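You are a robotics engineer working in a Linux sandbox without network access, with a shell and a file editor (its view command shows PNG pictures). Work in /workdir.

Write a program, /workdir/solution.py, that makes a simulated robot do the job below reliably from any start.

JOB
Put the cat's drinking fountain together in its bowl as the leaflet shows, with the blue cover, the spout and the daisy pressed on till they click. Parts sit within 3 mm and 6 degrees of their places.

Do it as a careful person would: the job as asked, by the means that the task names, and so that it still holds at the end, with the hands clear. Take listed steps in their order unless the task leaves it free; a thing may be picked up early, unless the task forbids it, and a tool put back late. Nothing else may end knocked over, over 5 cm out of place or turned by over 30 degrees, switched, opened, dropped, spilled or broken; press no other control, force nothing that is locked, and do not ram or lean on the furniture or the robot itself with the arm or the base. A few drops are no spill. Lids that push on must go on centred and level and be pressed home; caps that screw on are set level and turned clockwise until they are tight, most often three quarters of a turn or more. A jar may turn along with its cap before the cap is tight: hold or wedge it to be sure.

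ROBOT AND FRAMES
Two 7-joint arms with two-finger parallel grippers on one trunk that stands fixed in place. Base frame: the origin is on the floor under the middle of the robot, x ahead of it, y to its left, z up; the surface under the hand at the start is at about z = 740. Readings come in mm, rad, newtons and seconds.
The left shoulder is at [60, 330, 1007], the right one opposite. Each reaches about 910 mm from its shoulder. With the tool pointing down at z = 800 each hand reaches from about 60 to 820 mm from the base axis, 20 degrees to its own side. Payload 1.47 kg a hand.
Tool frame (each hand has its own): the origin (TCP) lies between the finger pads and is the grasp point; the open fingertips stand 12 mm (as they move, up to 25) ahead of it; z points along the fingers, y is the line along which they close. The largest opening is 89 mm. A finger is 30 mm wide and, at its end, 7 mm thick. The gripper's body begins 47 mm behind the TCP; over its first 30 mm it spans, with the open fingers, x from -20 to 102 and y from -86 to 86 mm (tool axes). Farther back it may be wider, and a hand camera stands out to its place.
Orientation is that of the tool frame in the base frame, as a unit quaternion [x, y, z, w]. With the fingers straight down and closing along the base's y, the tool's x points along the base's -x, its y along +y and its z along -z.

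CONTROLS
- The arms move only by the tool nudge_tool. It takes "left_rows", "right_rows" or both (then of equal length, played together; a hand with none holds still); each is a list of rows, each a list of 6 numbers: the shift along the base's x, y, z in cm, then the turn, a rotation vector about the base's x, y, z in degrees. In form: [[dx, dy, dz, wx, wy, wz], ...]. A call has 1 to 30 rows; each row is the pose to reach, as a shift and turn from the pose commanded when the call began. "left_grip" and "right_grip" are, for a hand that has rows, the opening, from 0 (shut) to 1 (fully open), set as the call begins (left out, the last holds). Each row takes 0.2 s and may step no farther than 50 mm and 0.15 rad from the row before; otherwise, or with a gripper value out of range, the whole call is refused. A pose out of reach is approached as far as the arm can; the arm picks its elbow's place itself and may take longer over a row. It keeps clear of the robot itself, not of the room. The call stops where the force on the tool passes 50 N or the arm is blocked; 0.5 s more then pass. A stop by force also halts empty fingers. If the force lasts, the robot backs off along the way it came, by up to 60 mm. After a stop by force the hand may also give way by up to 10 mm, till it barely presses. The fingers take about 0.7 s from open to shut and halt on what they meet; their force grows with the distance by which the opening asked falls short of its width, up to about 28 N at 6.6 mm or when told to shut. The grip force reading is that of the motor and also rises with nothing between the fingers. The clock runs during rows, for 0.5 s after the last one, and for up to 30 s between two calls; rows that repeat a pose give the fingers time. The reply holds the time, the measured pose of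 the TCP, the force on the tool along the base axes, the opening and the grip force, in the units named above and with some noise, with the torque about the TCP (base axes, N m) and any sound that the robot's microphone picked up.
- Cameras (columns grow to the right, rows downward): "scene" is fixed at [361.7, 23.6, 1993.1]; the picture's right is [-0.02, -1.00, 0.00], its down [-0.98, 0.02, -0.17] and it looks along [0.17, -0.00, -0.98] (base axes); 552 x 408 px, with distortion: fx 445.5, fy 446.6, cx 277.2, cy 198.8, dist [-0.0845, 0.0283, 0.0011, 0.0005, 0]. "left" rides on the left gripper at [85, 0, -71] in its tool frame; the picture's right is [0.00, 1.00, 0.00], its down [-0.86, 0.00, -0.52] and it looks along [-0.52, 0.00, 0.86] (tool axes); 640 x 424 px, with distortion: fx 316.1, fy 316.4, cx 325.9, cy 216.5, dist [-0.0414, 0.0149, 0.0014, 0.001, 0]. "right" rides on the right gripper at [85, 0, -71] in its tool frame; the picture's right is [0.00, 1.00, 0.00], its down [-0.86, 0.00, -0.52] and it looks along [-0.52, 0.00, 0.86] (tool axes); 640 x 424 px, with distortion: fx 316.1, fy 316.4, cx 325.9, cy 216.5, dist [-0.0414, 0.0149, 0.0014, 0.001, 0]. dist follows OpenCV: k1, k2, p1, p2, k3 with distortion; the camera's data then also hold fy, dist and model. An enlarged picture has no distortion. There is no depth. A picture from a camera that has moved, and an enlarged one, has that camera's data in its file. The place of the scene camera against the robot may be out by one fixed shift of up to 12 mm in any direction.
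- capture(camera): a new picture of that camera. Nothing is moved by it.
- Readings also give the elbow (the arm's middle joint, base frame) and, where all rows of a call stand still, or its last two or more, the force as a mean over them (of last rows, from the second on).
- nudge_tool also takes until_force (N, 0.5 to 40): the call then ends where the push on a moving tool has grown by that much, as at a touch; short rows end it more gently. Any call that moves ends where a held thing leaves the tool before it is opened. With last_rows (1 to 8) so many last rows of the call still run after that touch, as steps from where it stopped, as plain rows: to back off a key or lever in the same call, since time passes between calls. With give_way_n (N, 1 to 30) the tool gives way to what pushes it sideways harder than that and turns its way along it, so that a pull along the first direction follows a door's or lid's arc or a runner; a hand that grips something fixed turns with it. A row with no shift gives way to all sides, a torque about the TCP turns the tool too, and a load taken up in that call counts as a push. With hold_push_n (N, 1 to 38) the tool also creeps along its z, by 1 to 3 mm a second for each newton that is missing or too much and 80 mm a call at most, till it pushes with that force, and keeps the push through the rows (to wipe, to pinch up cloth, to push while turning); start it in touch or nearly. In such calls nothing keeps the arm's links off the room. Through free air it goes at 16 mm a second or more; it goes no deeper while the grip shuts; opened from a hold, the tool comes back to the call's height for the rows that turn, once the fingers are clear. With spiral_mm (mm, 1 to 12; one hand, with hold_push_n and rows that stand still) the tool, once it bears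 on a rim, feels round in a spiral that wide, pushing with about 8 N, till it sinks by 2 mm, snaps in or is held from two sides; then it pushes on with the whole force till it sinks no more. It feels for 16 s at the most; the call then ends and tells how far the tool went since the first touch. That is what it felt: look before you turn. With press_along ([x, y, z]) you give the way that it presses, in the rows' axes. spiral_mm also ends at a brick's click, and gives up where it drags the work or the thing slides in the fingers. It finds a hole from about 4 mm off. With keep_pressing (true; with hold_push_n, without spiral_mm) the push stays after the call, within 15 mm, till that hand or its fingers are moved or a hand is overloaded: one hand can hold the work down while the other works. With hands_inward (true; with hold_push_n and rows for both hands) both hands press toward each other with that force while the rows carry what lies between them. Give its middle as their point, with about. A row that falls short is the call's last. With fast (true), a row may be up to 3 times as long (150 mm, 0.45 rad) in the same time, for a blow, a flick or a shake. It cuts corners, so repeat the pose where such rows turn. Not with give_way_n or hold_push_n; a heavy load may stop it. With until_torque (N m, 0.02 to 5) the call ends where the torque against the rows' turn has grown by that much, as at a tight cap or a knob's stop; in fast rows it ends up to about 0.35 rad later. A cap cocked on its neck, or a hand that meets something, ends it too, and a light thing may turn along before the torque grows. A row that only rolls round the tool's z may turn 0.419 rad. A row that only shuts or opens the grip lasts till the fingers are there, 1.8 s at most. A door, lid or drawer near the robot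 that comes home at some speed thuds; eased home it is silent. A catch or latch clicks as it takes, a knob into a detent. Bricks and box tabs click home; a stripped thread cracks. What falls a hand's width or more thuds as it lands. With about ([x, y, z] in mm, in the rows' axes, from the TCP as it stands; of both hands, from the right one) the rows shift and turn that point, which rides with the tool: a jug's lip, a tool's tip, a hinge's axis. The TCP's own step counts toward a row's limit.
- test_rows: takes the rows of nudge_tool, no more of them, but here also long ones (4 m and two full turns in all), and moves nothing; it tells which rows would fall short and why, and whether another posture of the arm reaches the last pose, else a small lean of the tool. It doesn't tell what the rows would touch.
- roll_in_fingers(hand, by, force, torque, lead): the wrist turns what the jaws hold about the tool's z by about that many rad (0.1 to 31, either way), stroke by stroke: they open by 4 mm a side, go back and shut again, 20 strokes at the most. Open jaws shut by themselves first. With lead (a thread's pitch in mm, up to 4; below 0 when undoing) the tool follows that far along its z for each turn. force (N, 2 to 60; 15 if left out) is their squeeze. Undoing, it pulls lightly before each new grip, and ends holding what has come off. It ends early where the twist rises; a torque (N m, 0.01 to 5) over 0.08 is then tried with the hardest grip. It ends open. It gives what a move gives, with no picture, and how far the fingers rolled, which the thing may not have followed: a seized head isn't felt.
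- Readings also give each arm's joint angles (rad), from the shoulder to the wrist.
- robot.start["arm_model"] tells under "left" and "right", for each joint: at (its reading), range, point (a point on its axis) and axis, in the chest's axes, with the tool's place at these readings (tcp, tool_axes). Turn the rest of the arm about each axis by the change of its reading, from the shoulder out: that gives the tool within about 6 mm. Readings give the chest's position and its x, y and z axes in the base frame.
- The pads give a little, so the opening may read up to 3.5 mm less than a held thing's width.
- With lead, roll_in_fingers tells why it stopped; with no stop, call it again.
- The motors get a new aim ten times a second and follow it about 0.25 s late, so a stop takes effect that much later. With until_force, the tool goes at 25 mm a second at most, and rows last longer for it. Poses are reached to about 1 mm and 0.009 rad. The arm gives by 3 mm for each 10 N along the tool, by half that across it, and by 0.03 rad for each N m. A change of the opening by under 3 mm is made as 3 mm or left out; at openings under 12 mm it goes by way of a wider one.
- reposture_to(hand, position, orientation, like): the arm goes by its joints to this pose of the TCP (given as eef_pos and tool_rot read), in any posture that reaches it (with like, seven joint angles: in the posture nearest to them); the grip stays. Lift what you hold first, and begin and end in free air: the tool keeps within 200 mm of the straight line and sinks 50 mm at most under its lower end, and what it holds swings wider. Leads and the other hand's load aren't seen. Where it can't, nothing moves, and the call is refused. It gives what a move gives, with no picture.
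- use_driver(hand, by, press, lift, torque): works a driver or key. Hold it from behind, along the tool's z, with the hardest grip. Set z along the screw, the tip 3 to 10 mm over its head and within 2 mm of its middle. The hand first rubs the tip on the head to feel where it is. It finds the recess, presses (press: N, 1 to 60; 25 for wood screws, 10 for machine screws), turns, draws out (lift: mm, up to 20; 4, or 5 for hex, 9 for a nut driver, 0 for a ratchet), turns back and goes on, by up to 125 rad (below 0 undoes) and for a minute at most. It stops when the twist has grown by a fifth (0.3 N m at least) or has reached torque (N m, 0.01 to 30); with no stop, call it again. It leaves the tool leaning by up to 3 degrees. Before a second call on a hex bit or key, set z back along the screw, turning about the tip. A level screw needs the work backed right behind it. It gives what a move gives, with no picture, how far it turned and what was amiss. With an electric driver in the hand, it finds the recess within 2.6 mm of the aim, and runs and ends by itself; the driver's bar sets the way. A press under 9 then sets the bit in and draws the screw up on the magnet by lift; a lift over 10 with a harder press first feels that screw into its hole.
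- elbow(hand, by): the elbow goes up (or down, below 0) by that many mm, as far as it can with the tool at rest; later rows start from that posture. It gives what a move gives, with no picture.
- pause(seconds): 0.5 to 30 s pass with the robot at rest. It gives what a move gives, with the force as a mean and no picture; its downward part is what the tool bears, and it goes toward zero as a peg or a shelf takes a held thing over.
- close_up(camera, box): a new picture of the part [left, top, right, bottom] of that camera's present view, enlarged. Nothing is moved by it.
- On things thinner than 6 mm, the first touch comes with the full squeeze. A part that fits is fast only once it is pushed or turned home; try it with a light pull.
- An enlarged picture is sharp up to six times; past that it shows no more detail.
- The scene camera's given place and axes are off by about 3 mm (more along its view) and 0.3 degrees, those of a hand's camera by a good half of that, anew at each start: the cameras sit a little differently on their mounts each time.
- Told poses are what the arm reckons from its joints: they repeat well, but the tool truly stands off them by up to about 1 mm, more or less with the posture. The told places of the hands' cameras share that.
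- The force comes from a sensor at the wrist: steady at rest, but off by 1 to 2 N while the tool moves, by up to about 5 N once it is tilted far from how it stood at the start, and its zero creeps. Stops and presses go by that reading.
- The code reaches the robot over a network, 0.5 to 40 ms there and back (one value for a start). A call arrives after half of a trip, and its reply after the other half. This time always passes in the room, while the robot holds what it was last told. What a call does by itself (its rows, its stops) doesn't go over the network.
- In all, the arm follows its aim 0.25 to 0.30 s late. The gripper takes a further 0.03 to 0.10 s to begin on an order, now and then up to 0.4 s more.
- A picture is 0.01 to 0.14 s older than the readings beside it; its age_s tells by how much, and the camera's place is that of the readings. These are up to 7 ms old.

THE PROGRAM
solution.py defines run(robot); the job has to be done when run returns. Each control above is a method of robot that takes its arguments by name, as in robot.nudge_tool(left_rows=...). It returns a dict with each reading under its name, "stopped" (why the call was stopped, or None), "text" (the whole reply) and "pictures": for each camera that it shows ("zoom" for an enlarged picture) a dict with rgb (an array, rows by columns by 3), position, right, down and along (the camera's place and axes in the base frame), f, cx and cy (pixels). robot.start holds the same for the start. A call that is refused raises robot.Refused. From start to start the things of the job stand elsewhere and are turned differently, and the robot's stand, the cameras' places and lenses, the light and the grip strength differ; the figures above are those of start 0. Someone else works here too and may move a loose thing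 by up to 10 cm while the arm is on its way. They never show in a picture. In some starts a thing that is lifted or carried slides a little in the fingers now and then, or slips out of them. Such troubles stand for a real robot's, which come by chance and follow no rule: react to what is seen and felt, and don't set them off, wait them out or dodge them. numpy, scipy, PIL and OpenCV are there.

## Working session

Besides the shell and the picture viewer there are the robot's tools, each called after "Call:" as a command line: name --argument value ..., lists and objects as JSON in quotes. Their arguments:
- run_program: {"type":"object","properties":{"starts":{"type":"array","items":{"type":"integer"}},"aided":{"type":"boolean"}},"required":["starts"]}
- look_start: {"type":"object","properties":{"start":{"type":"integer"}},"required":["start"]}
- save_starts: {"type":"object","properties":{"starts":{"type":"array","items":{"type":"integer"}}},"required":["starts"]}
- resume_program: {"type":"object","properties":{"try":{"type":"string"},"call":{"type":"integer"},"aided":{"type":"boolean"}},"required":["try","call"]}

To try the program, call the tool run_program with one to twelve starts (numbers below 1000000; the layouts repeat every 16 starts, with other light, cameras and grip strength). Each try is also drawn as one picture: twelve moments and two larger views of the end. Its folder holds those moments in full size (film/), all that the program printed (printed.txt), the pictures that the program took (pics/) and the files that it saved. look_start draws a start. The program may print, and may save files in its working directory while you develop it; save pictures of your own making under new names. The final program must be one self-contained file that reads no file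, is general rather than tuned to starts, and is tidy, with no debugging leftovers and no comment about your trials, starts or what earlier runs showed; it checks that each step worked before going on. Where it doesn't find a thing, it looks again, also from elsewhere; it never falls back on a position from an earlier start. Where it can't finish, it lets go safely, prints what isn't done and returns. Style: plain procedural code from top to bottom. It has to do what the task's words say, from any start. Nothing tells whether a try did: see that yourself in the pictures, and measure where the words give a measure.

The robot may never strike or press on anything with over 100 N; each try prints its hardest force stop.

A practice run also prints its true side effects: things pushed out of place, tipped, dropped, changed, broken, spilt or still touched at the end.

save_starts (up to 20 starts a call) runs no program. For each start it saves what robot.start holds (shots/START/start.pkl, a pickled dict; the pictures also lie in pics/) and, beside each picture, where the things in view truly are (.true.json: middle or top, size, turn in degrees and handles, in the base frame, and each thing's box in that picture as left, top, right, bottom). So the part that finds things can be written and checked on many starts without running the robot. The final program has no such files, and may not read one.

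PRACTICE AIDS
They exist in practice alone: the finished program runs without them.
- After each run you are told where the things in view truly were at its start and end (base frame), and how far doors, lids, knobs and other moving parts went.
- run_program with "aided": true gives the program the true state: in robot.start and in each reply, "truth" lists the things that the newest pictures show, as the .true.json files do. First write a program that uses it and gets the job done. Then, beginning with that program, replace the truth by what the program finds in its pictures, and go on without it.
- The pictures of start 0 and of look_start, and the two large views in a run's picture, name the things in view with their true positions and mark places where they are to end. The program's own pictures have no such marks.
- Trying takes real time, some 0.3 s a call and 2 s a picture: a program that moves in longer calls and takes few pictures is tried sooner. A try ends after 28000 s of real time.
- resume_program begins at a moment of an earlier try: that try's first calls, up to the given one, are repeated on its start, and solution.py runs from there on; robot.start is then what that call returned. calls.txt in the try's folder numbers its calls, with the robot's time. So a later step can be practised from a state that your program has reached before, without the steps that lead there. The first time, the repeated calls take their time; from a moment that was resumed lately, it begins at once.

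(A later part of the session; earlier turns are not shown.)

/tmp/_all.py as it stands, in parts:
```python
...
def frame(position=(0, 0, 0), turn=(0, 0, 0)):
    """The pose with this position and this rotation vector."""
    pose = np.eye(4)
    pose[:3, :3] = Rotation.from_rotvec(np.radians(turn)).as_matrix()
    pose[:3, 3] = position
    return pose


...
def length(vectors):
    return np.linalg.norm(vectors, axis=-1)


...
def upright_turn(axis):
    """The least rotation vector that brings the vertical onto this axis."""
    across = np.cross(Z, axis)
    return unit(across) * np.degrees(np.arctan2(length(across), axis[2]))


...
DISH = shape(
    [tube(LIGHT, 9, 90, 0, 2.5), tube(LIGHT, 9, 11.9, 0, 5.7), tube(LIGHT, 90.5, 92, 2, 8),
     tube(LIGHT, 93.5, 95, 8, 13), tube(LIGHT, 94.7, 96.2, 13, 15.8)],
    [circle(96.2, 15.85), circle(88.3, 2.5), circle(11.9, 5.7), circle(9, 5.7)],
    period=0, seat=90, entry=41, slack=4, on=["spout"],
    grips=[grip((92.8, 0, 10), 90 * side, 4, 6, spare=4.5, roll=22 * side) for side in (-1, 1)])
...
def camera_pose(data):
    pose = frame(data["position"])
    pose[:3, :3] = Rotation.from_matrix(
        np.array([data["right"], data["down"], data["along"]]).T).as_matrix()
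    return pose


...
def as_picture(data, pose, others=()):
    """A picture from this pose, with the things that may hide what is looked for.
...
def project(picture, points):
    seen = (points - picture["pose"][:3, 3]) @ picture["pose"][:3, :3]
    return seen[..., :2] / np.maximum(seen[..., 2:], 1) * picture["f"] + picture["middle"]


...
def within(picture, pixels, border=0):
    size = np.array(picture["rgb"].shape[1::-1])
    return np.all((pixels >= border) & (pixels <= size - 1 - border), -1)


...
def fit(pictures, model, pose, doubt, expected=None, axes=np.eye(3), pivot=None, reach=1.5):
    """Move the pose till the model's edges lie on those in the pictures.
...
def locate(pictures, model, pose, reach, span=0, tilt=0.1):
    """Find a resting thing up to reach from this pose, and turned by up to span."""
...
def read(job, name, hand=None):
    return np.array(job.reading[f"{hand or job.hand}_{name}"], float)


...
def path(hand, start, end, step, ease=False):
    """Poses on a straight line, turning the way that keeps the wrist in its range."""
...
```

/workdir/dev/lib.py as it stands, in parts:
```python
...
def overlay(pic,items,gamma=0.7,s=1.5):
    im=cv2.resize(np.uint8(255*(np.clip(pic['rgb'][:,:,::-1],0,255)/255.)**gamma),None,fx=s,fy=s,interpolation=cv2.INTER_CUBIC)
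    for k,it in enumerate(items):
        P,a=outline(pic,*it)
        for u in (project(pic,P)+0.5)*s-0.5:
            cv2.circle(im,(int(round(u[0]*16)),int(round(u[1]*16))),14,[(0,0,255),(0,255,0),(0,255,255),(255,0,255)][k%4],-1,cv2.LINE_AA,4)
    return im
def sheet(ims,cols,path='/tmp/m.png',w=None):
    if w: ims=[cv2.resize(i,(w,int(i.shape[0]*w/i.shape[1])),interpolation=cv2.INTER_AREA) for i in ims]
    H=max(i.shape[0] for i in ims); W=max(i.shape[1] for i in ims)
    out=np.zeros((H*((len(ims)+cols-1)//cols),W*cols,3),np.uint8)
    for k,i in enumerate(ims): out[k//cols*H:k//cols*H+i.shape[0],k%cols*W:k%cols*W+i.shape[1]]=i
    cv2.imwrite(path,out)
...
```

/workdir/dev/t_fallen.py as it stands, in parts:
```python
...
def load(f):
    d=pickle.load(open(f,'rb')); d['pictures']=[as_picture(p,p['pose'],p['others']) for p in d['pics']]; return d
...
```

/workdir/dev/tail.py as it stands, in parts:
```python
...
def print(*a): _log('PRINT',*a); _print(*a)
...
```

View /tmp/m.png

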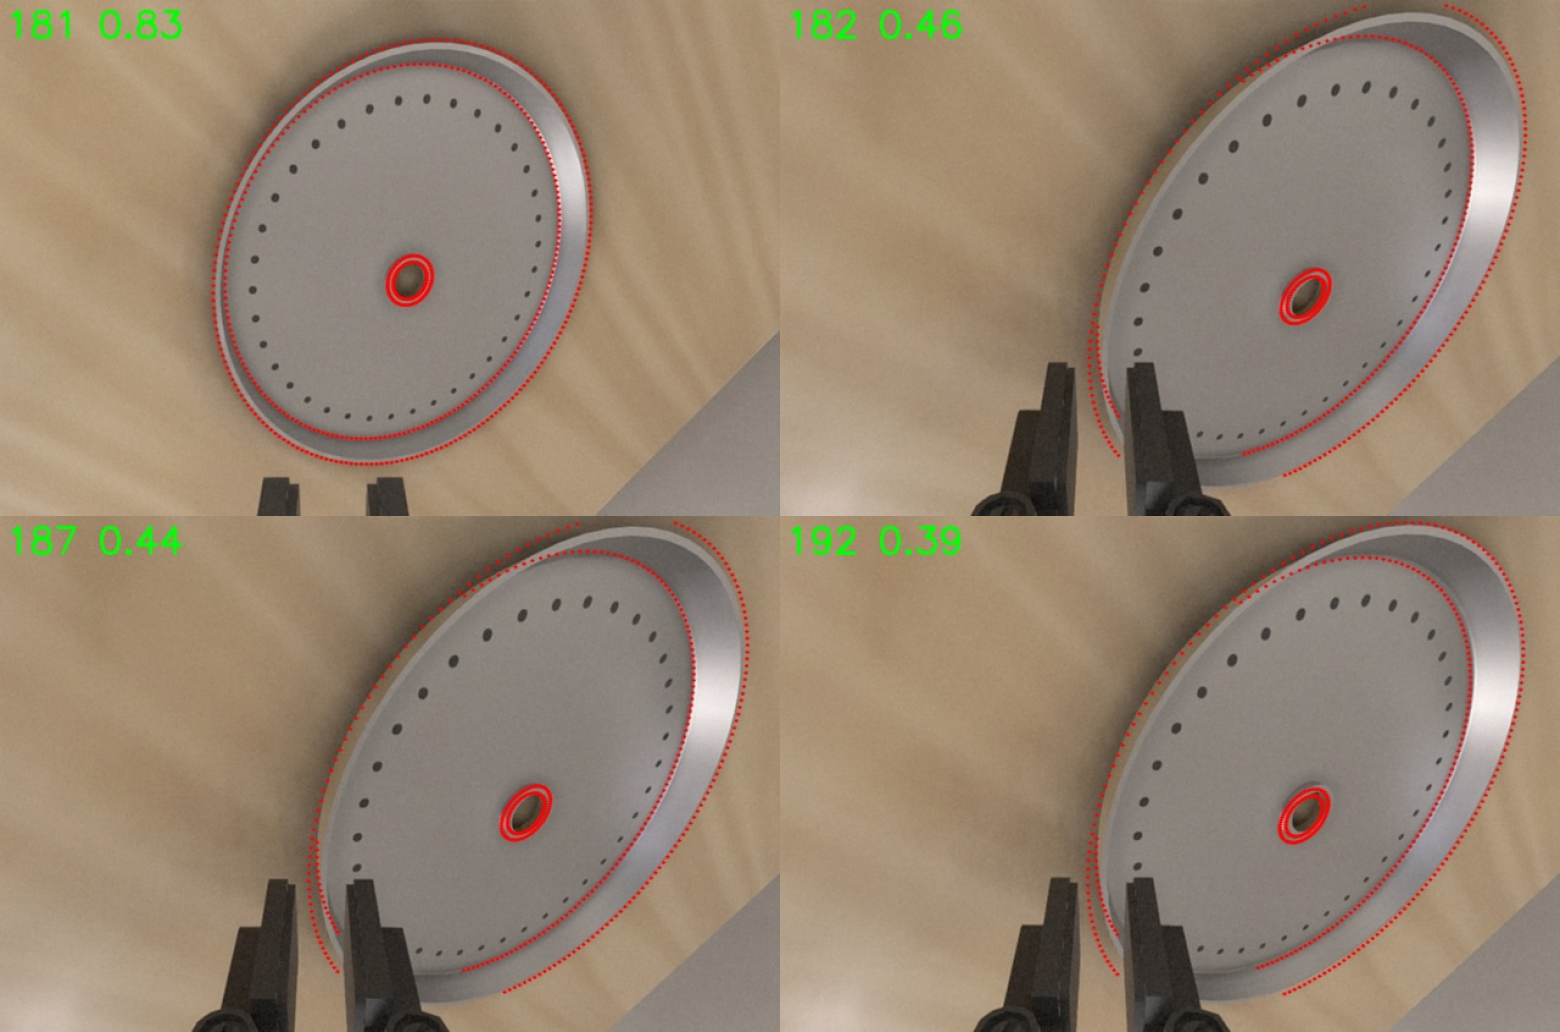

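```bash
cd /workdir && grep -h "measure dish" runs/030*/log.txt runs/031*/log.txt runs/024*/log.txt | sed -e 's/  */ /g' | cut -c1-150 | head -50; ls runs/031_start107/pics | tail -30 | head -3; grep -n "calibrate" runs/031_start107/log.txt; sed -n 591,599p runs/031_start107/calls.txt
```

```text
 673 measure dish #141 q 0.95 n 511 [ 770.1 -246.1 740.2] yaw -0.0 lean 0.1 moved [-2.6 2.7 0.2] | true d [1.1 1.9] z 740.0 yaw 64.0 tilt 0
 684 measure dish #142 q 0.70 n 420 [ 769.9 -246.7 740. ] yaw -0.0 lean 0.0 moved [-0.2 -0.6 0. ] | true d [0.9 1.3] z 740.0 yaw 64.0 tilt 0
 767 measure dish #160 q 0.88 n 447 [632.9 97.7 830.2] yaw 30.3 lean 0.4 moved [ 0.9 -1.4 0.2] | true d [ 1.9 -0.3] z 830.0 yaw 94.0 tilt 0
 617 measure dish #130 q 0.78 n 511 [ 788.3 -246.6 739.7] yaw 0.0 lean 0.0 moved [-0.8 -1.3 -0.3] | true d [0.3 0.4] z 740.0 yaw 17.0 tilt 0
 626 measure dish #131 q 0.69 n 413 [ 788.3 -247.2 739.7] yaw 0.0 lean 0.0 moved [ 0. -0.6 -0.3] | true d [ 0.3 -0.2] z 740.0 yaw 17.0 tilt 0
 695 measure dish #146 q 0.86 n 451 [630.4 100.1 830.3] yaw 29.9 lean 0.1 moved [ 0.7 -1.2 0.3] | true d [0.5 1.1] z 830.0 yaw 47.0 tilt 0
 648 measure dish #140 q 0.80 n 511 [ 745.6 -380.6 740. ] yaw -0.0 lean 0.1 moved [ 0.3 -0.2 -0. ] | true d [ 0.6 -1.6] z 740.0 yaw 61.0 tilt 0
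 659 measure dish #141 q 0.72 n 401 [ 746. -379.9 740.5] yaw -0.0 lean 0.1 moved [0.4 0.6 0.5] | true d [ 1. -0.9] z 740.0 yaw 61.0 tilt 0
 723 measure dish #156 q 0.84 n 430 [630. -51.5 830.4] yaw 15.4 lean 0.1 moved [-0.1 -0.7 0.4] | true d [ 1. -0.5] z 830.0 yaw 77.0 tilt 0
 629 measure dish #131 q 0.87 n 511 [ 751.6 -396.2 739.9] yaw 0.0 lean 0.0 moved [ 0.7 1.3 -0.1] | true d [0.6 1.8] z 740.0 yaw -102.0 tilt 0
 638 measure dish #132 q 0.74 n 400 [ 751.7 -396.3 739.7] yaw 0.0 lean 0.1 moved [ 0.1 -0.2 -0.3] | true d [0.7 1.7] z 740.0 yaw -102.0 tilt 0
 699 measure dish #147 q 0.81 n 440 [631.3 -0.7 830. ] yaw 30.3 lean 0.4 moved [ 0.5 -0.8 -0. ] | true d [0.3 1.3] z 830.0 yaw -72.0 tilt 0
 1047 measure dish #185 q 0.05 n 211 #186 q 0.12 n 188 #187 q 0.10 n 188 #188 q 0.82 n 511 [ 711.1 -439.4 740.1] yaw -0.0 lean 0.1 moved [ 0.3 -0.4 0.
 1057 measure dish #189 q 0.70 n 413 [ 710.8 -440.1 740.2] yaw -0.0 lean 0.1 moved [-0.2 -0.7 0.2] | true d [ 0.8 -0.1] z 740.0 yaw -121.0 tilt 0
 1083 measure dish #190 q 0.81 n 511 #191 q 0.83 n 511 [ 712.3 -438.5 740.2] yaw -0.0 lean 0.2 moved [ 0.3 -0.4 0.2] | true d [1.3 0.4] z 740.0 yaw -1
 1093 measure dish #192 q 0.71 n 415 [ 712. -438.9 740.1] yaw -0.0 lean 0.1 moved [-0.3 -0.4 0.1] | true d [1. 0.1] z 740.0 yaw -120.0 tilt 0
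 1153 measure dish #207 q 0.84 n 454 [680.7 -48.8 830.2] yaw 43.4 lean 0.6 moved [1.4 0.1 0.2] | true d [0.6 1.1] z 830.0 yaw -77.0 tilt 0
 1234 measure dish #210 q 0.12 n 139 #211 q 0.24 n 104 #212 q 0.22 n 104 #213 q 0.87 n 418 [680.4 -50.8 830.2] yaw 43.4 lean 0.0 moved [-0.3 -1.9 0.2]
 1386 measure dish #237 q 0.71 n 426 [680.2 -48.4 830. ] yaw 43.4 lean 0.1 moved [-0.2 2.4 -0. ] | true d [0.2 1.6] z 830.0 yaw -77.0 tilt 0
 1076 measure dish #181 q 0.83 n 511 [ 865. -376.5 739.4] yaw 0.0 lean 0.1 moved [-2.6 -0.6 -0.6] | true d [-0. 0.4] z 740.0 yaw 172.0 tilt 0
 1085 measure dish #182 q 0.46 n 409 None moved 
 1119 measure dish #185 q 0.86 n 511 #186 q 0.84 n 511 [ 865. -376.5 739.4] yaw 0.1 lean 0.1 moved [-0. 2.8 -0.6] | true d [-0. 0.5] z 740.0 yaw 172.0
 1128 measure dish #187 q 0.44 n 407 None moved 
 1161 measure dish #190 q 0.82 n 511 #191 q 0.84 n 511 [ 865. -377.5 738.7] yaw 0.0 lean 0.4 moved [-0.1 1.3 -1.3] | true d [-0. -0.5] z 740.0 yaw 172
 1170 measure dish #192 q 0.39 n 416 None moved 
 1180 measure dish #207 q 0.81 n 511 [ 742.6 -375.4 740.1] yaw 0.0 lean 0.0 moved [1.2 1.9 0.1] | true d [ 0.6 -0.4] z 740.0 yaw 20.0 tilt 0
 1191 measure dish #208 q 0.67 n 412 [ 741.9 -374.7 740.2] yaw 0.0 lean 0.0 moved [-0.7 0.7 0.2] | true d [-0.1 0.3] z 740.0 yaw 20.0 tilt 0
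 1218 measure dish #209 q 0.82 n 511 #210 q 0.83 n 511 [ 743.5 -377.3 740.3] yaw -0.0 lean 0.1 moved [1.1 2.2 0.3] | true d [ 1.5 -0.3] z 740.0 yaw 19
 1226 measure dish #211 q 0.72 n 414 [ 743.5 -377.6 740.3] yaw 0.0 lean 0.1 moved [-0. -0.4 0.3] | true d [ 1.5 -0.6] z 740.0 yaw 19.0 tilt 0
 1287 measure dish #226 q 0.82 n 434 [631.8 50.4 830.3] yaw 45.1 lean 0.4 moved [ 1.4 -0.1 0.3] | true d [0.7 0.3] z 830.0 yaw 64.0 tilt 0
 1300 measure dish #227 q 0.85 n 422 [630.6 48.3 830.1] yaw 45.1 lean 0.0 moved [-1.2 -2. 0.1] | true d [-0.4 -1.7] z 830.0 yaw 64.0 tilt 0
 647 measure dish #132 q 0.83 n 511 [ 752.9 -348.9 740.1] yaw 0.0 lean 0.0 moved [2.4 1.4 0.1] | true d [0.9 0.1] z 740.0 yaw 91.0 tilt 0
 656 measure dish #133 q 0.76 n 406 [ 753. -349.6 740.4] yaw 0.0 lean 0.1 moved [ 0.1 -0.8 0.4] | true d [ 0.9 -0.6] z 740.0 yaw 91.0 tilt 0
 713 measure dish #148 q 0.81 n 450 [631.3 0.7 830.5] yaw 30.0 lean 0.3 moved [0.7 0. 0.5] | true d [1.3 0.6] z 830.0 yaw 121.0 tilt 0
 726 measure dish #149 q 0.85 n 416 [631.4 -0.2 830. ] yaw 30.0 lean 0.0 moved [ 0. -0.9 0. ] | true d [ 1.4 -0.2] z 830.0 yaw 121.0 tilt 0
 760 measure dish #142 q 0.84 n 511 [ 701.5 -494.1 739.9] yaw -0.0 lean 0.0 moved [ 0.2 -0.3 -0.1] | true d [ 0.5 -0.1] z 740.0 yaw -106.0 tilt 0
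 769 measure dish #143 q 0.68 n 396 [ 701.7 -494.4 740.1] yaw -0.0 lean 0.1 moved [ 0.3 -0.3 0.1] | true d [ 0.7 -0.4] z 740.0 yaw -106.0 tilt 0
 831 measure dish #158 q 0.81 n 445 [631.2 -49.2 829.8] yaw 31.2 lean 0.1 moved [ 1.2 0.2 -0.2] | true d [ 0.2 -0.2] z 830.0 yaw -74.0 tilt 0
 670 measure dish #136 q 0.82 n 511 [ 769.2 -247.3 739.9] yaw 0.0 lean 0.0 moved [-2.8 3.1 -0.1] | true d [0.2 0.7] z 740.0 yaw 64.0 tilt 0
 679 measure dish #137 q 0.74 n 401 [ 769.8 -247.9 740. ] yaw 0.0 lean 0.0 moved [ 0.6 -0.6 -0. ] | true d [0.8 0.1] z 740.0 yaw 64.0 tilt 0
 743 measure dish #152 q 0.87 n 448 [630.7 99.3 830.1] yaw 30.9 lean 0.1 moved [ 1.1 -0.9 0.1] | true d [ 0.7 -0.7] z 830.0 yaw 95.0 tilt 0
 724 measure dish #139 q 0.80 n 511 [ 710.3 -441.1 740. ] yaw -0.0 lean 0.0 moved [1.4 0.9 0. ] | true d [ 0.3 -1.1] z 740.0 yaw -121.0 tilt 0
 733 measure dish #140 q 0.70 n 414 [ 710.1 -440.8 740.2] yaw -0.0 lean 0.0 moved [-0.2 0.3 0.2] | true d [ 0.1 -0.8] z 740.0 yaw -121.0 tilt 0
 793 measure dish #155 q 0.83 n 433 [681.3 -48.9 830. ] yaw 28.9 lean 0.2 moved [0.2 1. 0. ] | true d [ 1.3 -0.9] z 830.0 yaw -92.0 tilt 0
681_zoom.json
681_zoom.png
682_zoom.json
1:    6 calibrate left [ 86.7   0.9 -71.6] #1 q 1.00 n 260 
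2:   16 calibrate right [ 85.9  -0.2 -71.3] #2 q 1.00 n 260 
591 1070.8 s close_up
592 1075.1 s nudge_tool
593 1076.1 s pause
594 1076.1 s close_up
595 1077.6 s nudge_tool
596 1083.6 s nudge_tool
597 1084.6 s pause
598 1084.6 s close_up
599 1087.4 s nudge_tool
```

```bash
cd /workdir && ls runs/031_start107/pics | grep -E "^59|^60" | tr '\n' ' '; cat runs/031_start107/pics/598_zoom.json | head -c 900; cat > /tmp/t.py <<'EOF'
exec(open('/workdir/dev/lib.py').read())
st=pickle.load(open('runs/031_start107/state591.pkl','rb'))
import re
def pic(n,hand='right'):
    j=json.load(open(f'runs/031_start107/pics/{n}_zoom.json')); j['rgb']=cv2.imread(f'runs/031_start107/pics/{n}_zoom.png')[:,:,::-1]
    j0=json.load(open(f'runs/031_start107/pics/000_{hand}.json'))
    return j,j0
j,j0=pic(598); print({k:v for k,v in j.items() if k!='rgb'}); print(j0)
EOF
python3 /tmp/t.py
```

```text
595_zoom.json 595_zoom.png 601_zoom.json 601_zoom.png 602_zoom.json 602_zoom.png 603_zoom.json 603_zoom.png 604_zoom.json 604_zoom.png 605_zoom.json 605_zoom.png 606_zoom.json 606_zoom.png 609_zoom.json 609_zoom.png cat: runs/031_start107/pics/598_zoom.json: No such file or directory
Traceback (most recent call last):
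  File "/tmp/t.py", line 8, in <module>
    j,j0=pic(598); print({k:v for k,v in j.items() if k!='rgb'}); print(j0)
         ~~~^^^^^
  File "/tmp/t.py", line 5, in pic
    j=json.load(open(f'runs/031_start107/pics/{n}_zoom.json')); j['rgb']=cv2.imread(f'runs/031_start107/pics/{n}_zoom.png')[:,:,::-1]
                ~~~~^^^^^^^^^^^^^^^^^^^^^^^^^^^^^^^^^^^^^^^^^
FileNotFoundError: [Errno 2] No such file or directory: 'runs/031_start107/pics/598_zoom.json'
```

```bash
cd /workdir && ls runs/031_start107/pics | grep json | tail -45 | tr '\n' ' '; for n in 590 595; do cat runs/031_start107/pics/${n}_zoom.json | tr -d ' \n'| head -c 700; echo; done
```

```text
602_zoom.json 603_zoom.json 604_zoom.json 605_zoom.json 606_zoom.json 609_zoom.json 613_zoom.json 620_zoom.json 623_zoom.json 625_zoom.json 630_zoom.json 632_zoom.json 643_zoom.json 645_zoom.json 648_zoom.json 652_zoom.json 655_zoom.json 656_zoom.json 657_zoom.json 658_zoom.json 659_zoom.json 660_zoom.json 663_zoom.json 667_zoom.json 670_zoom.json 674_zoom.json 677_zoom.json 678_zoom.json 679_zoom.json 680_zoom.json 681_zoom.json 682_zoom.json 685_zoom.json 688_zoom.json 691_zoom.json 696_zoom.json 699_zoom.json 700_zoom.json 701_zoom.json 702_zoom.json 703_zoom.json 704_zoom.json 707_zoom.json 710_zoom.json 712_scene.json 
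{"position":[559.4,-236.8,995.2],"right":[0.9018,-0.4321,0.0],"down":[-0.3694,-0.7708,0.519],"along":[-0.2243,-0.468,-0.8548],"f":367.8,"cx":326.2,"cy":175.9,"age_s":0.07}cat: runs/031_start107/pics/590_zoom.json: No such file or directory
```

```bash
cd /workdir && cat > /tmp/t.py <<'EOF'
exec(open('/workdir/dev/lib.py').read())
R='runs/031_start107'
for f in sorted(glob.glob(R+'/pics/*_zoom.json'))[-45:]:
    j=json.load(open(f))
    if j['position'][2]<1500: print(f[-13:],j['position'],j['f'],j['cx'],j['cy'],j['age_s'])
EOF
python3 /tmp/t.py
```

```text
609_zoom.json [580.9, -154.5, 982.9] 554.3 336.9 355.9 0.082
613_zoom.json [578.7, -156.2, 877.7] 471.5 327.5 214.9 0.096
620_zoom.json [579.5, -157.1, 995.9] 367.8 326.2 175.9 0.102
623_zoom.json [634.9, 42.7, 996.1] 364.7 322.0 176.8 0.071
625_zoom.json [634.9, 42.7, 996.1] 492.4 321.5 347.5 0.093
630_zoom.json [633.5, 41.8, 941.1] 365.8 321.9 176.1 0.093
632_zoom.json [633.5, 41.8, 941.1] 378.0 322.1 267.7 0.095
643_zoom.json [659.6, 38.8, 1014.7] 517.0 364.0 365.3 0.091
645_zoom.json [659.6, 38.8, 1014.7] 704.5 345.6 374.1 0.083
648_zoom.json [830.4, -218.1, 986.7] 487.2 272.5 343.5 0.098
652_zoom.json [827.5, -218.6, 861.7] 369.2 262.8 260.8 0.101
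663_zoom.json [872.5, -442.2, 1008.9] 310.7 322.5 220.3 0.076
667_zoom.json [881.3, -312.9, 1009.1] 313.8 335.1 222.4 0.083
670_zoom.json [829.2, -223.6, 986.8] 466.2 271.6 328.9 0.097
674_zoom.json [827.5, -219.2, 861.3] 369.4 262.8 261.4 0.072
685_zoom.json [872.9, -442.4, 1008.8] 309.9 323.0 219.7 0.074
688_zoom.json [880.4, -312.7, 1009.6] 313.0 334.6 221.8 0.081
691_zoom.json [830.1, -222.3, 986.2] 471.5 276.4 332.5 0.102
696_zoom.json [828.1, -219.7, 861.8] 368.1 263.6 260.1 0.078
707_zoom.json [872.9, -442.8, 1008.8] 309.9 323.0 219.7 0.086
710_zoom.json [880.9, -314.0, 1009.4] 314.5 336.7 222.9 0.09
```

```bash
cd /workdir && cat > /tmp/t.py <<'EOF'
exec(open('/workdir/dev/lib.py').read())
R='runs/031_start107'
st=pickle.load(open(R+'/state591.pkl','rb')); s0=json.load(open(R+'/pics/000_right.json')) if os.path.exists(R+'/pics/000_right.json') else None
print(s0, st['mounts']['right'])
ims=[]
for n in (648,652,674):
    j=json.load(open(f'{R}/pics/{n}_zoom.json')); j['rgb']=cv2.imread(f'{R}/pics/{n}_zoom.png')[:,:,::-1]
    p=as_picture(j,camera_pose(j))
    T=frame([865,-377,740])
    P=T
    for r in (8,5,3,1.5): P,q=fit([p],DISH,P,[3,3,3,3,3,0.01],reach=r)
    P2,q2=locate([p],DISH,T,6)
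    print(n,q,P[:3,3],upright_turn(P[:3,2]),'flat',q2,P2[:3,3])
    ims+=[overlay(p,[(DISH,T)],s=1.2),overlay(p,[(DISH,P)],s=1.2)]
sheet(ims[:4],2)
EOF
python3 /tmp/t.py
```

```text
{'position': [359.7, -217.8, 1159.5], 'right': [0.0019, 1.0, -0.0021], 'down': [0.8567, -0.0006, 0.5158], 'along': [0.5158, -0.0027, -0.8567], 'f': 316.1, 'cx': 325.9, 'cy': 216.5, 'fy': 316.4, 'dist': [-0.0414, 0.0149, 0.0014, 0.001, 0], 'model': 'radial', 'age_s': 0.083} [[  0.    -0.86  -0.52  85.89]
 [  1.     0.     0.    -0.2 ]
 [  0.    -0.52   0.86 -71.27]
 [  0.     0.     0.     1.  ]]
648 0.8023483365949119 [ 864.82 -379.29  736.6 ] [ 0.13  0.08 -0.  ] flat 0.5264187866927593 [ 863.36 -374.61  740.09]
652 0.675 [ 864.72 -379.96  736.92] [-0.14 -0.08  0.  ] flat 0.34511434511434513 [ 860.7  -375.83  739.99]
674 0.64375 [ 864.8  -379.84  736.87] [-0.15 -0.07  0.  ] flat 0.3498964803312629 [ 860.61 -375.01  739.97]
```

View /tmp/m.png

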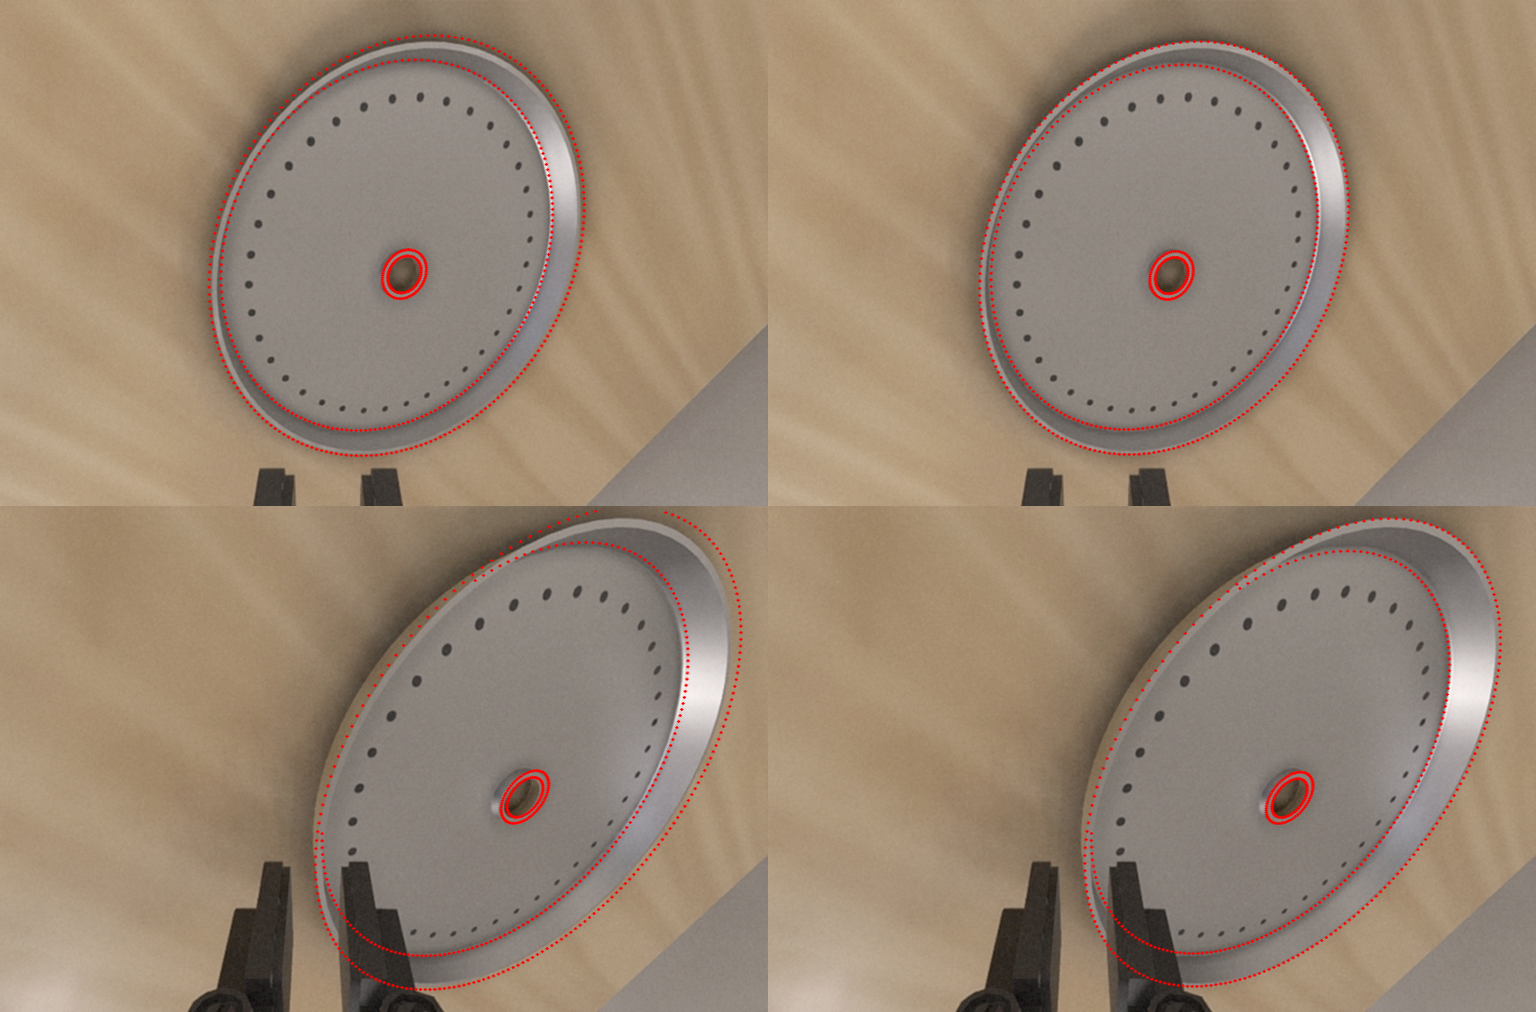

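```bash
cd /workdir && grep -h "true drinking" runs/031_start107/log.txt runs/031_start109/log.txt runs/029*/log.txt; cat > /tmp/t.py <<'EOF'
exec(open('/workdir/dev/lib.py').read())
for f in sorted(glob.glob('runs/031_start107/fallen*.pkl'))[:1]+['runs/029_start5/round7.pkl','runs/029_start10/round7.pkl']:
    d=pickle.load(open(f,'rb'))
    print(f,[t for t in d['truth'] if 'dish' in t['name']])
EOF
python3 /tmp/t.py; grep -h "measure.*true d" runs/031_start107/log.txt | sed -e 's/  */ /g' -e 's/#.*n [0-9]* \[/[/' | cut -c1-130 | tail -22
```

```text
 1218   true drinking dish [865.0, -377.0, 748.0] 172.0 0 [740.0, 756.0]
  670   true drinking dish [693.0, -440.0, 748.0] 36.0 0 [740.0, 756.0]
  172   true drinking dish [695.0, -283.0, 748.0] -167.0 0 [740.0, 756.0]
  158   true drinking dish [788.0, -247.0, 748.0] 17.0 0 [740.0, 756.0]
runs/031_start107/fallen183.pkl [{'name': 'drinking dish', 'centre': [865.0, -377.0, 748.0], 'size': [192.0, 192.0, 16.0], 'yaw': 172.0, 'tilt': 0, 'foot_top_z': [740.0, 756.0]}]
runs/029_start5/round7.pkl [{'name': 'drinking dish', 'centre': [788.0, -247.0, 748.0], 'size': [192.0, 192.0, 16.0], 'yaw': 17.0, 'tilt': 0, 'foot_top_z': [740.0, 756.0]}]
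runs/029_start10/round7.pkl [{'name': 'drinking dish', 'centre': [695.0, -283.0, 748.0], 'size': [192.0, 192.0, 16.0], 'yaw': -167.0, 'tilt': 0, 'foot_top_z': [740.0, 756.0]}]
 838 measure bowl [630.4 0.6 739.8] yaw -90.6 lean 0.0 moved [-2.1 -0.6 -0.2] | true d [0.4 0.6] z 740.0 yaw -90.0 tilt 0
 839 measure tray [631.3 1.1 799.4] yaw -90.7 lean 0.2 moved [ 1.8 0.8 -0.6] | true d [0.3 0.1] z 800.0 yaw 89.0 tilt 0
 848 measure first filter [505.8 455.7 739.9] yaw -49.8 lean 0.0 moved [-0.8 1.6 -0.1] | true d [-1. -0.5] z 740.0 yaw -50.0 tilt 
 857 measure first filter [506.1 455.8 740.2] yaw -49.8 lean 0.1 moved [0.4 0.1 0.2] | true d [-0.7 -0.4] z 740.0 yaw -50.0 tilt 0
 884 measure first filter [504.5 456.7 739.9] yaw -49.8 lean 0.0 moved [-0.7 1.6 -0.1] | true d [-1.2 -0.5] z 740.0 yaw -50.0 tilt
 893 measure first filter [504.4 456.8 740.2] yaw -49.7 lean 0.0 moved [-0.1 0.1 0.2] | true d [-1.3 -0.4] z 740.0 yaw -50.0 tilt 
 923 measure tray [630.6 0.4 799.7] yaw -90.7 lean 0.0 moved [-0.8 -0.7 -0.3] | true d [-0.4 -0.6] z 800.0 yaw 89.0 tilt 0
 931 measure tray [630.8 0.4 799.6] yaw -90.6 lean 0.0 moved [ 0.3 -0. -0.4] | true d [-0.2 -0.6] z 800.0 yaw 89.0 tilt 0
 950 measure tray [631.1 0.5 799.7] yaw -90.7 lean 0.0 moved [ 0.3 0.1 -0.3] | true d [ 0.1 -0.5] z 800.0 yaw 89.0 tilt 0
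 951 measure first filter [630.6 0.6 802.7] yaw 89.2 lean 0.2 moved [-0.5 0.2 -0.3] | true d [-0.8 -0.2] z 803.0 yaw 89.0 tilt 0
 966 measure tray [633.2 0.1 799.2] yaw -90.7 lean 0.1 moved [ 2.1 -0.4 -0.8] | true d [ 2.2 -0.9] z 800.0 yaw 89.0 tilt 0
 970 measure second filter [ 540.6 -275.5 740. ] yaw -115.3 lean 0.0 moved [-2.1 0.1 -0. ] | true d [ 0.6 -0.6] z 740.0 yaw -115.0
 979 measure second filter [ 540.3 -276.1 740.1] yaw -115.3 lean 0.0 moved [-0.3 -0.6 0.1] | true d [ 0.3 -1.2] z 740.0 yaw -115.0
 1012 measure second filter [ 565.4 -196.5 739.9] yaw -108.2 lean 0.0 moved [-2. -0.2 -0.1] | true d [ 0.2 -1.5] z 740.0 yaw -108.
 1023 measure second filter [ 565.4 -196.7 740. ] yaw -108.3 lean 0.0 moved [ 0. -0.2 -0. ] | true d [ 0.2 -1.7] z 740.0 yaw -108.
 1043 measure tray [632. 0.5 800.1] yaw -90.7 lean 0.0 moved [-1.3 0.4 0.1] | true d [ 1. -0.5] z 800.0 yaw 89.0 tilt 0
 1050 measure tray [633.1 0.2 799.9] yaw -90.6 lean 0.0 moved [ 1.2 -0.3 -0.1] | true d [ 2.1 -0.8] z 800.0 yaw 89.0 tilt 0
 1070 measure tray [632.8 0.1 799.4] yaw -90.8 lean 0.1 moved [-0.3 -0.1 -0.6] | true d [ 1.8 -0.9] z 800.0 yaw 89.0 tilt 0
 1071 measure second filter [634.1 0.1 802. ] yaw -90.4 lean 0.7 moved [ 1.3 0. -1. ] | true d [ 2. -1.1] z 803.0 yaw -90.0 tilt 0
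 1076 measure dish [ 865. -376.5 739.4] yaw 0.0 lean 0.1 moved [-2.6 -0.6 -0.6] | true d [-0. 0.4] z 740.0 yaw 172.0 tilt 0
 1119 measure dish [ 865. -376.5 739.4] yaw 0.1 lean 0.1 moved [-0. 2.8 -0.6] | true d [-0. 0.5] z 740.0 yaw 172.0 tilt 0
 1161 measure dish [ 865. -377.5 738.7] yaw 0.0 lean 0.4 moved [-0.1 1.3 -1.3] | true d [-0. -0.5] z 740.0 yaw 172.0 tilt 0
```

```bash
cd /workdir && cat > /tmp/t.py <<'EOF'
exec(open('/workdir/dev/lib.py').read())
from scipy.optimize import least_squares
def back(p,uv,z):
    d=np.c_[(uv-p['middle'])/p['f'],np.ones(len(uv))]@p['pose'][:3,:3].T; e=p['pose'][:3,3]
    return e+d*((z-e[2])/d[:,2:])
for R in ['runs/031_start107','runs/031_start104','runs/031_start110','runs/030_start100','runs/030_start101','runs/030_start102','runs/030_start103']:
    L=[l for l in open(R+'/log.txt') if 'measure dish' in l][0]; c=np.array(re.search(r'n \d+ \[([^\]]*)\] yaw',L)[1].split(),float)
    j0=json.load(open(R+'/pics/000_right.json')); print(R,c,j0['f'],j0['cx'],j0['dist'])
    k=0
    for f in sorted(glob.glob(R+'/pics/*_zoom.json')):
        j=json.load(open(f))
        if j['position'][2]>1100 or length((np.array(j['position'])-c)[:2])>175 or np.mean(j['along'])>5: continue
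        j['rgb']=cv2.imread(f[:-4]+'png')[:,:,::-1]; p=as_picture(j,camera_pose(j))
        if not within(p,project(p,c+0.),60): continue
        g=p['smooth'].mean(2); m=np.uint8(g<0.72*cv2.medianBlur(np.uint8(g),21))
        n,lab,s,ce=cv2.connectedComponentsWithStats(m); ce=ce[1:][(s[1:,4]>4)&(s[1:,4]<150)]
        if not len(ce): continue
        W=back(p,ce,742.5); r=length((W-c)[:,:2]); ok=(r>68)&(r<82)
        if ok.sum()<18: continue
        W=W[ok]; o=least_squares(lambda x:length(W[:,:2]-x[:2])-x[2],[*c[:2],75],loss='cauchy',f_scale=0.3)
        P=frame(c)
        for rr in (5,3,1.5): P,q=fit([p],DISH,P,[3,3,3,3,3,0.01],reach=rr)
        print('  ',f[-13:-10],'eye z',j['position'][2],ok.sum(),'holes',o.x,'rms %.2f'%np.median(np.abs(o.fun)),'free fit z %.1f q %.2f'%(P[2,3],q)); k+=1
        if k==2: break
EOF
python3 /tmp/t.py
```

```text
Traceback (most recent call last):
  File "/tmp/t.py", line 7, in <module>
    L=[l for l in open(R+'/log.txt') if 'measure dish' in l][0]; c=np.array(re.search(r'n \d+ \[([^\]]*)\] yaw',L)[1].split(),float)
                                                                            ~~~~~~~~~~~~~~~~~~~~~~~~~~~~~~~~~~~~~~^^^
TypeError: 'NoneType' object is not subscriptable
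```

```bash
cd /workdir && sed -i "s/if 'measure dish' in l\]/if 'measure dish' in l and 'yaw' in l]/; s/r'n \\\\d+ \\\\\[(\[^\\\\\]\]\*)\\\\\] yaw'/r'\\\\[([^\\\\]\\\\[]*)\\\\] yaw'/" /tmp/t.py; grep -n "re.search" /tmp/t.py | cut -c1-200; python3 /tmp/t.py
```

```text
7:    L=[l for l in open(R+'/log.txt') if 'measure dish' in l and 'yaw' in l][0]; c=np.array(re.search(r'\[([^\]\[]*)\] yaw',L)[1].split(),float)
runs/031_start107 [ 865.  -376.5  739.4] 316.1 325.9 [-0.0414, 0.0149, 0.0014, 0.001, 0]
   648 eye z 986.7 36 holes [ 864.31 -376.82   75.37] rms 0.04 free fit z 736.6 q 0.80
   652 eye z 861.7 34 holes [ 863.56 -375.37   74.53] rms 0.05 free fit z 736.9 q 0.67
runs/031_start104 [ 711.1 -439.4  740.1] 316.1 325.9 [-0.0414, 0.0149, 0.0014, 0.001, 0]
   626 eye z 986.0 36 holes [ 709.54 -439.71   76.42] rms 0.07 free fit z 739.1 q 0.78
   630 eye z 861.5 35 holes [ 710.53 -438.88   75.72] rms 0.08 free fit z 739.0 q 0.78
runs/031_start110 [ 742.6 -375.4  740.1] 316.1 325.9 [-0.0414, 0.0149, 0.0014, 0.001, 0]
   679 eye z 986.3 36 holes [ 740.45 -373.65   76.02] rms 0.08 free fit z 738.7 q 0.84
   683 eye z 862.7 34 holes [ 741.7  -374.55   75.79] rms 0.16 free fit z 738.4 q 0.71
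runs/030_start100 [ 770.1 -246.1  740.2] 316.1 325.9 [-0.0414, 0.0149, 0.0014, 0.001, 0]
   449 eye z 986.3 36 holes [ 768.33 -246.32   76.55] rms 0.10 free fit z 739.9 q 0.95
   453 eye z 862.3 35 holes [ 768.21 -245.54   75.77] rms 0.14 free fit z 738.9 q 0.69
runs/030_start101 [ 788.3 -246.6  739.7] 316.1 325.9 [-0.0414, 0.0149, 0.0014, 0.001, 0]
   419 eye z 986.0 36 holes [ 786.5  -244.98   75.82] rms 0.07 free fit z 737.2 q 0.78
   423 eye z 861.2 34 holes [ 786.86 -243.53   75.25] rms 0.08 free fit z 737.6 q 0.72
runs/030_start102 [ 745.6 -380.6  740. ] 316.1 325.9 [-0.0414, 0.0149, 0.0014, 0.001, 0]
   436 eye z 985.7 36 holes [ 746.82 -378.55   76.64] rms 0.06 free fit z 739.9 q 0.77
   440 eye z 862.1 34 holes [ 745.86 -376.31   76.24] rms 0.07 free fit z 739.6 q 0.74
runs/030_start103 [ 751.6 -396.2  739.9] 316.1 325.9 [-0.0414, 0.0149, 0.0014, 0.001, 0]
   419 eye z 987.1 36 holes [ 750.68 -393.97   75.69] rms 0.05 free fit z 737.7 q 0.87
   424 eye z 861.4 33 holes [ 751.76 -391.93   74.76] rms 0.11 free fit z 736.6 q 0.70
```

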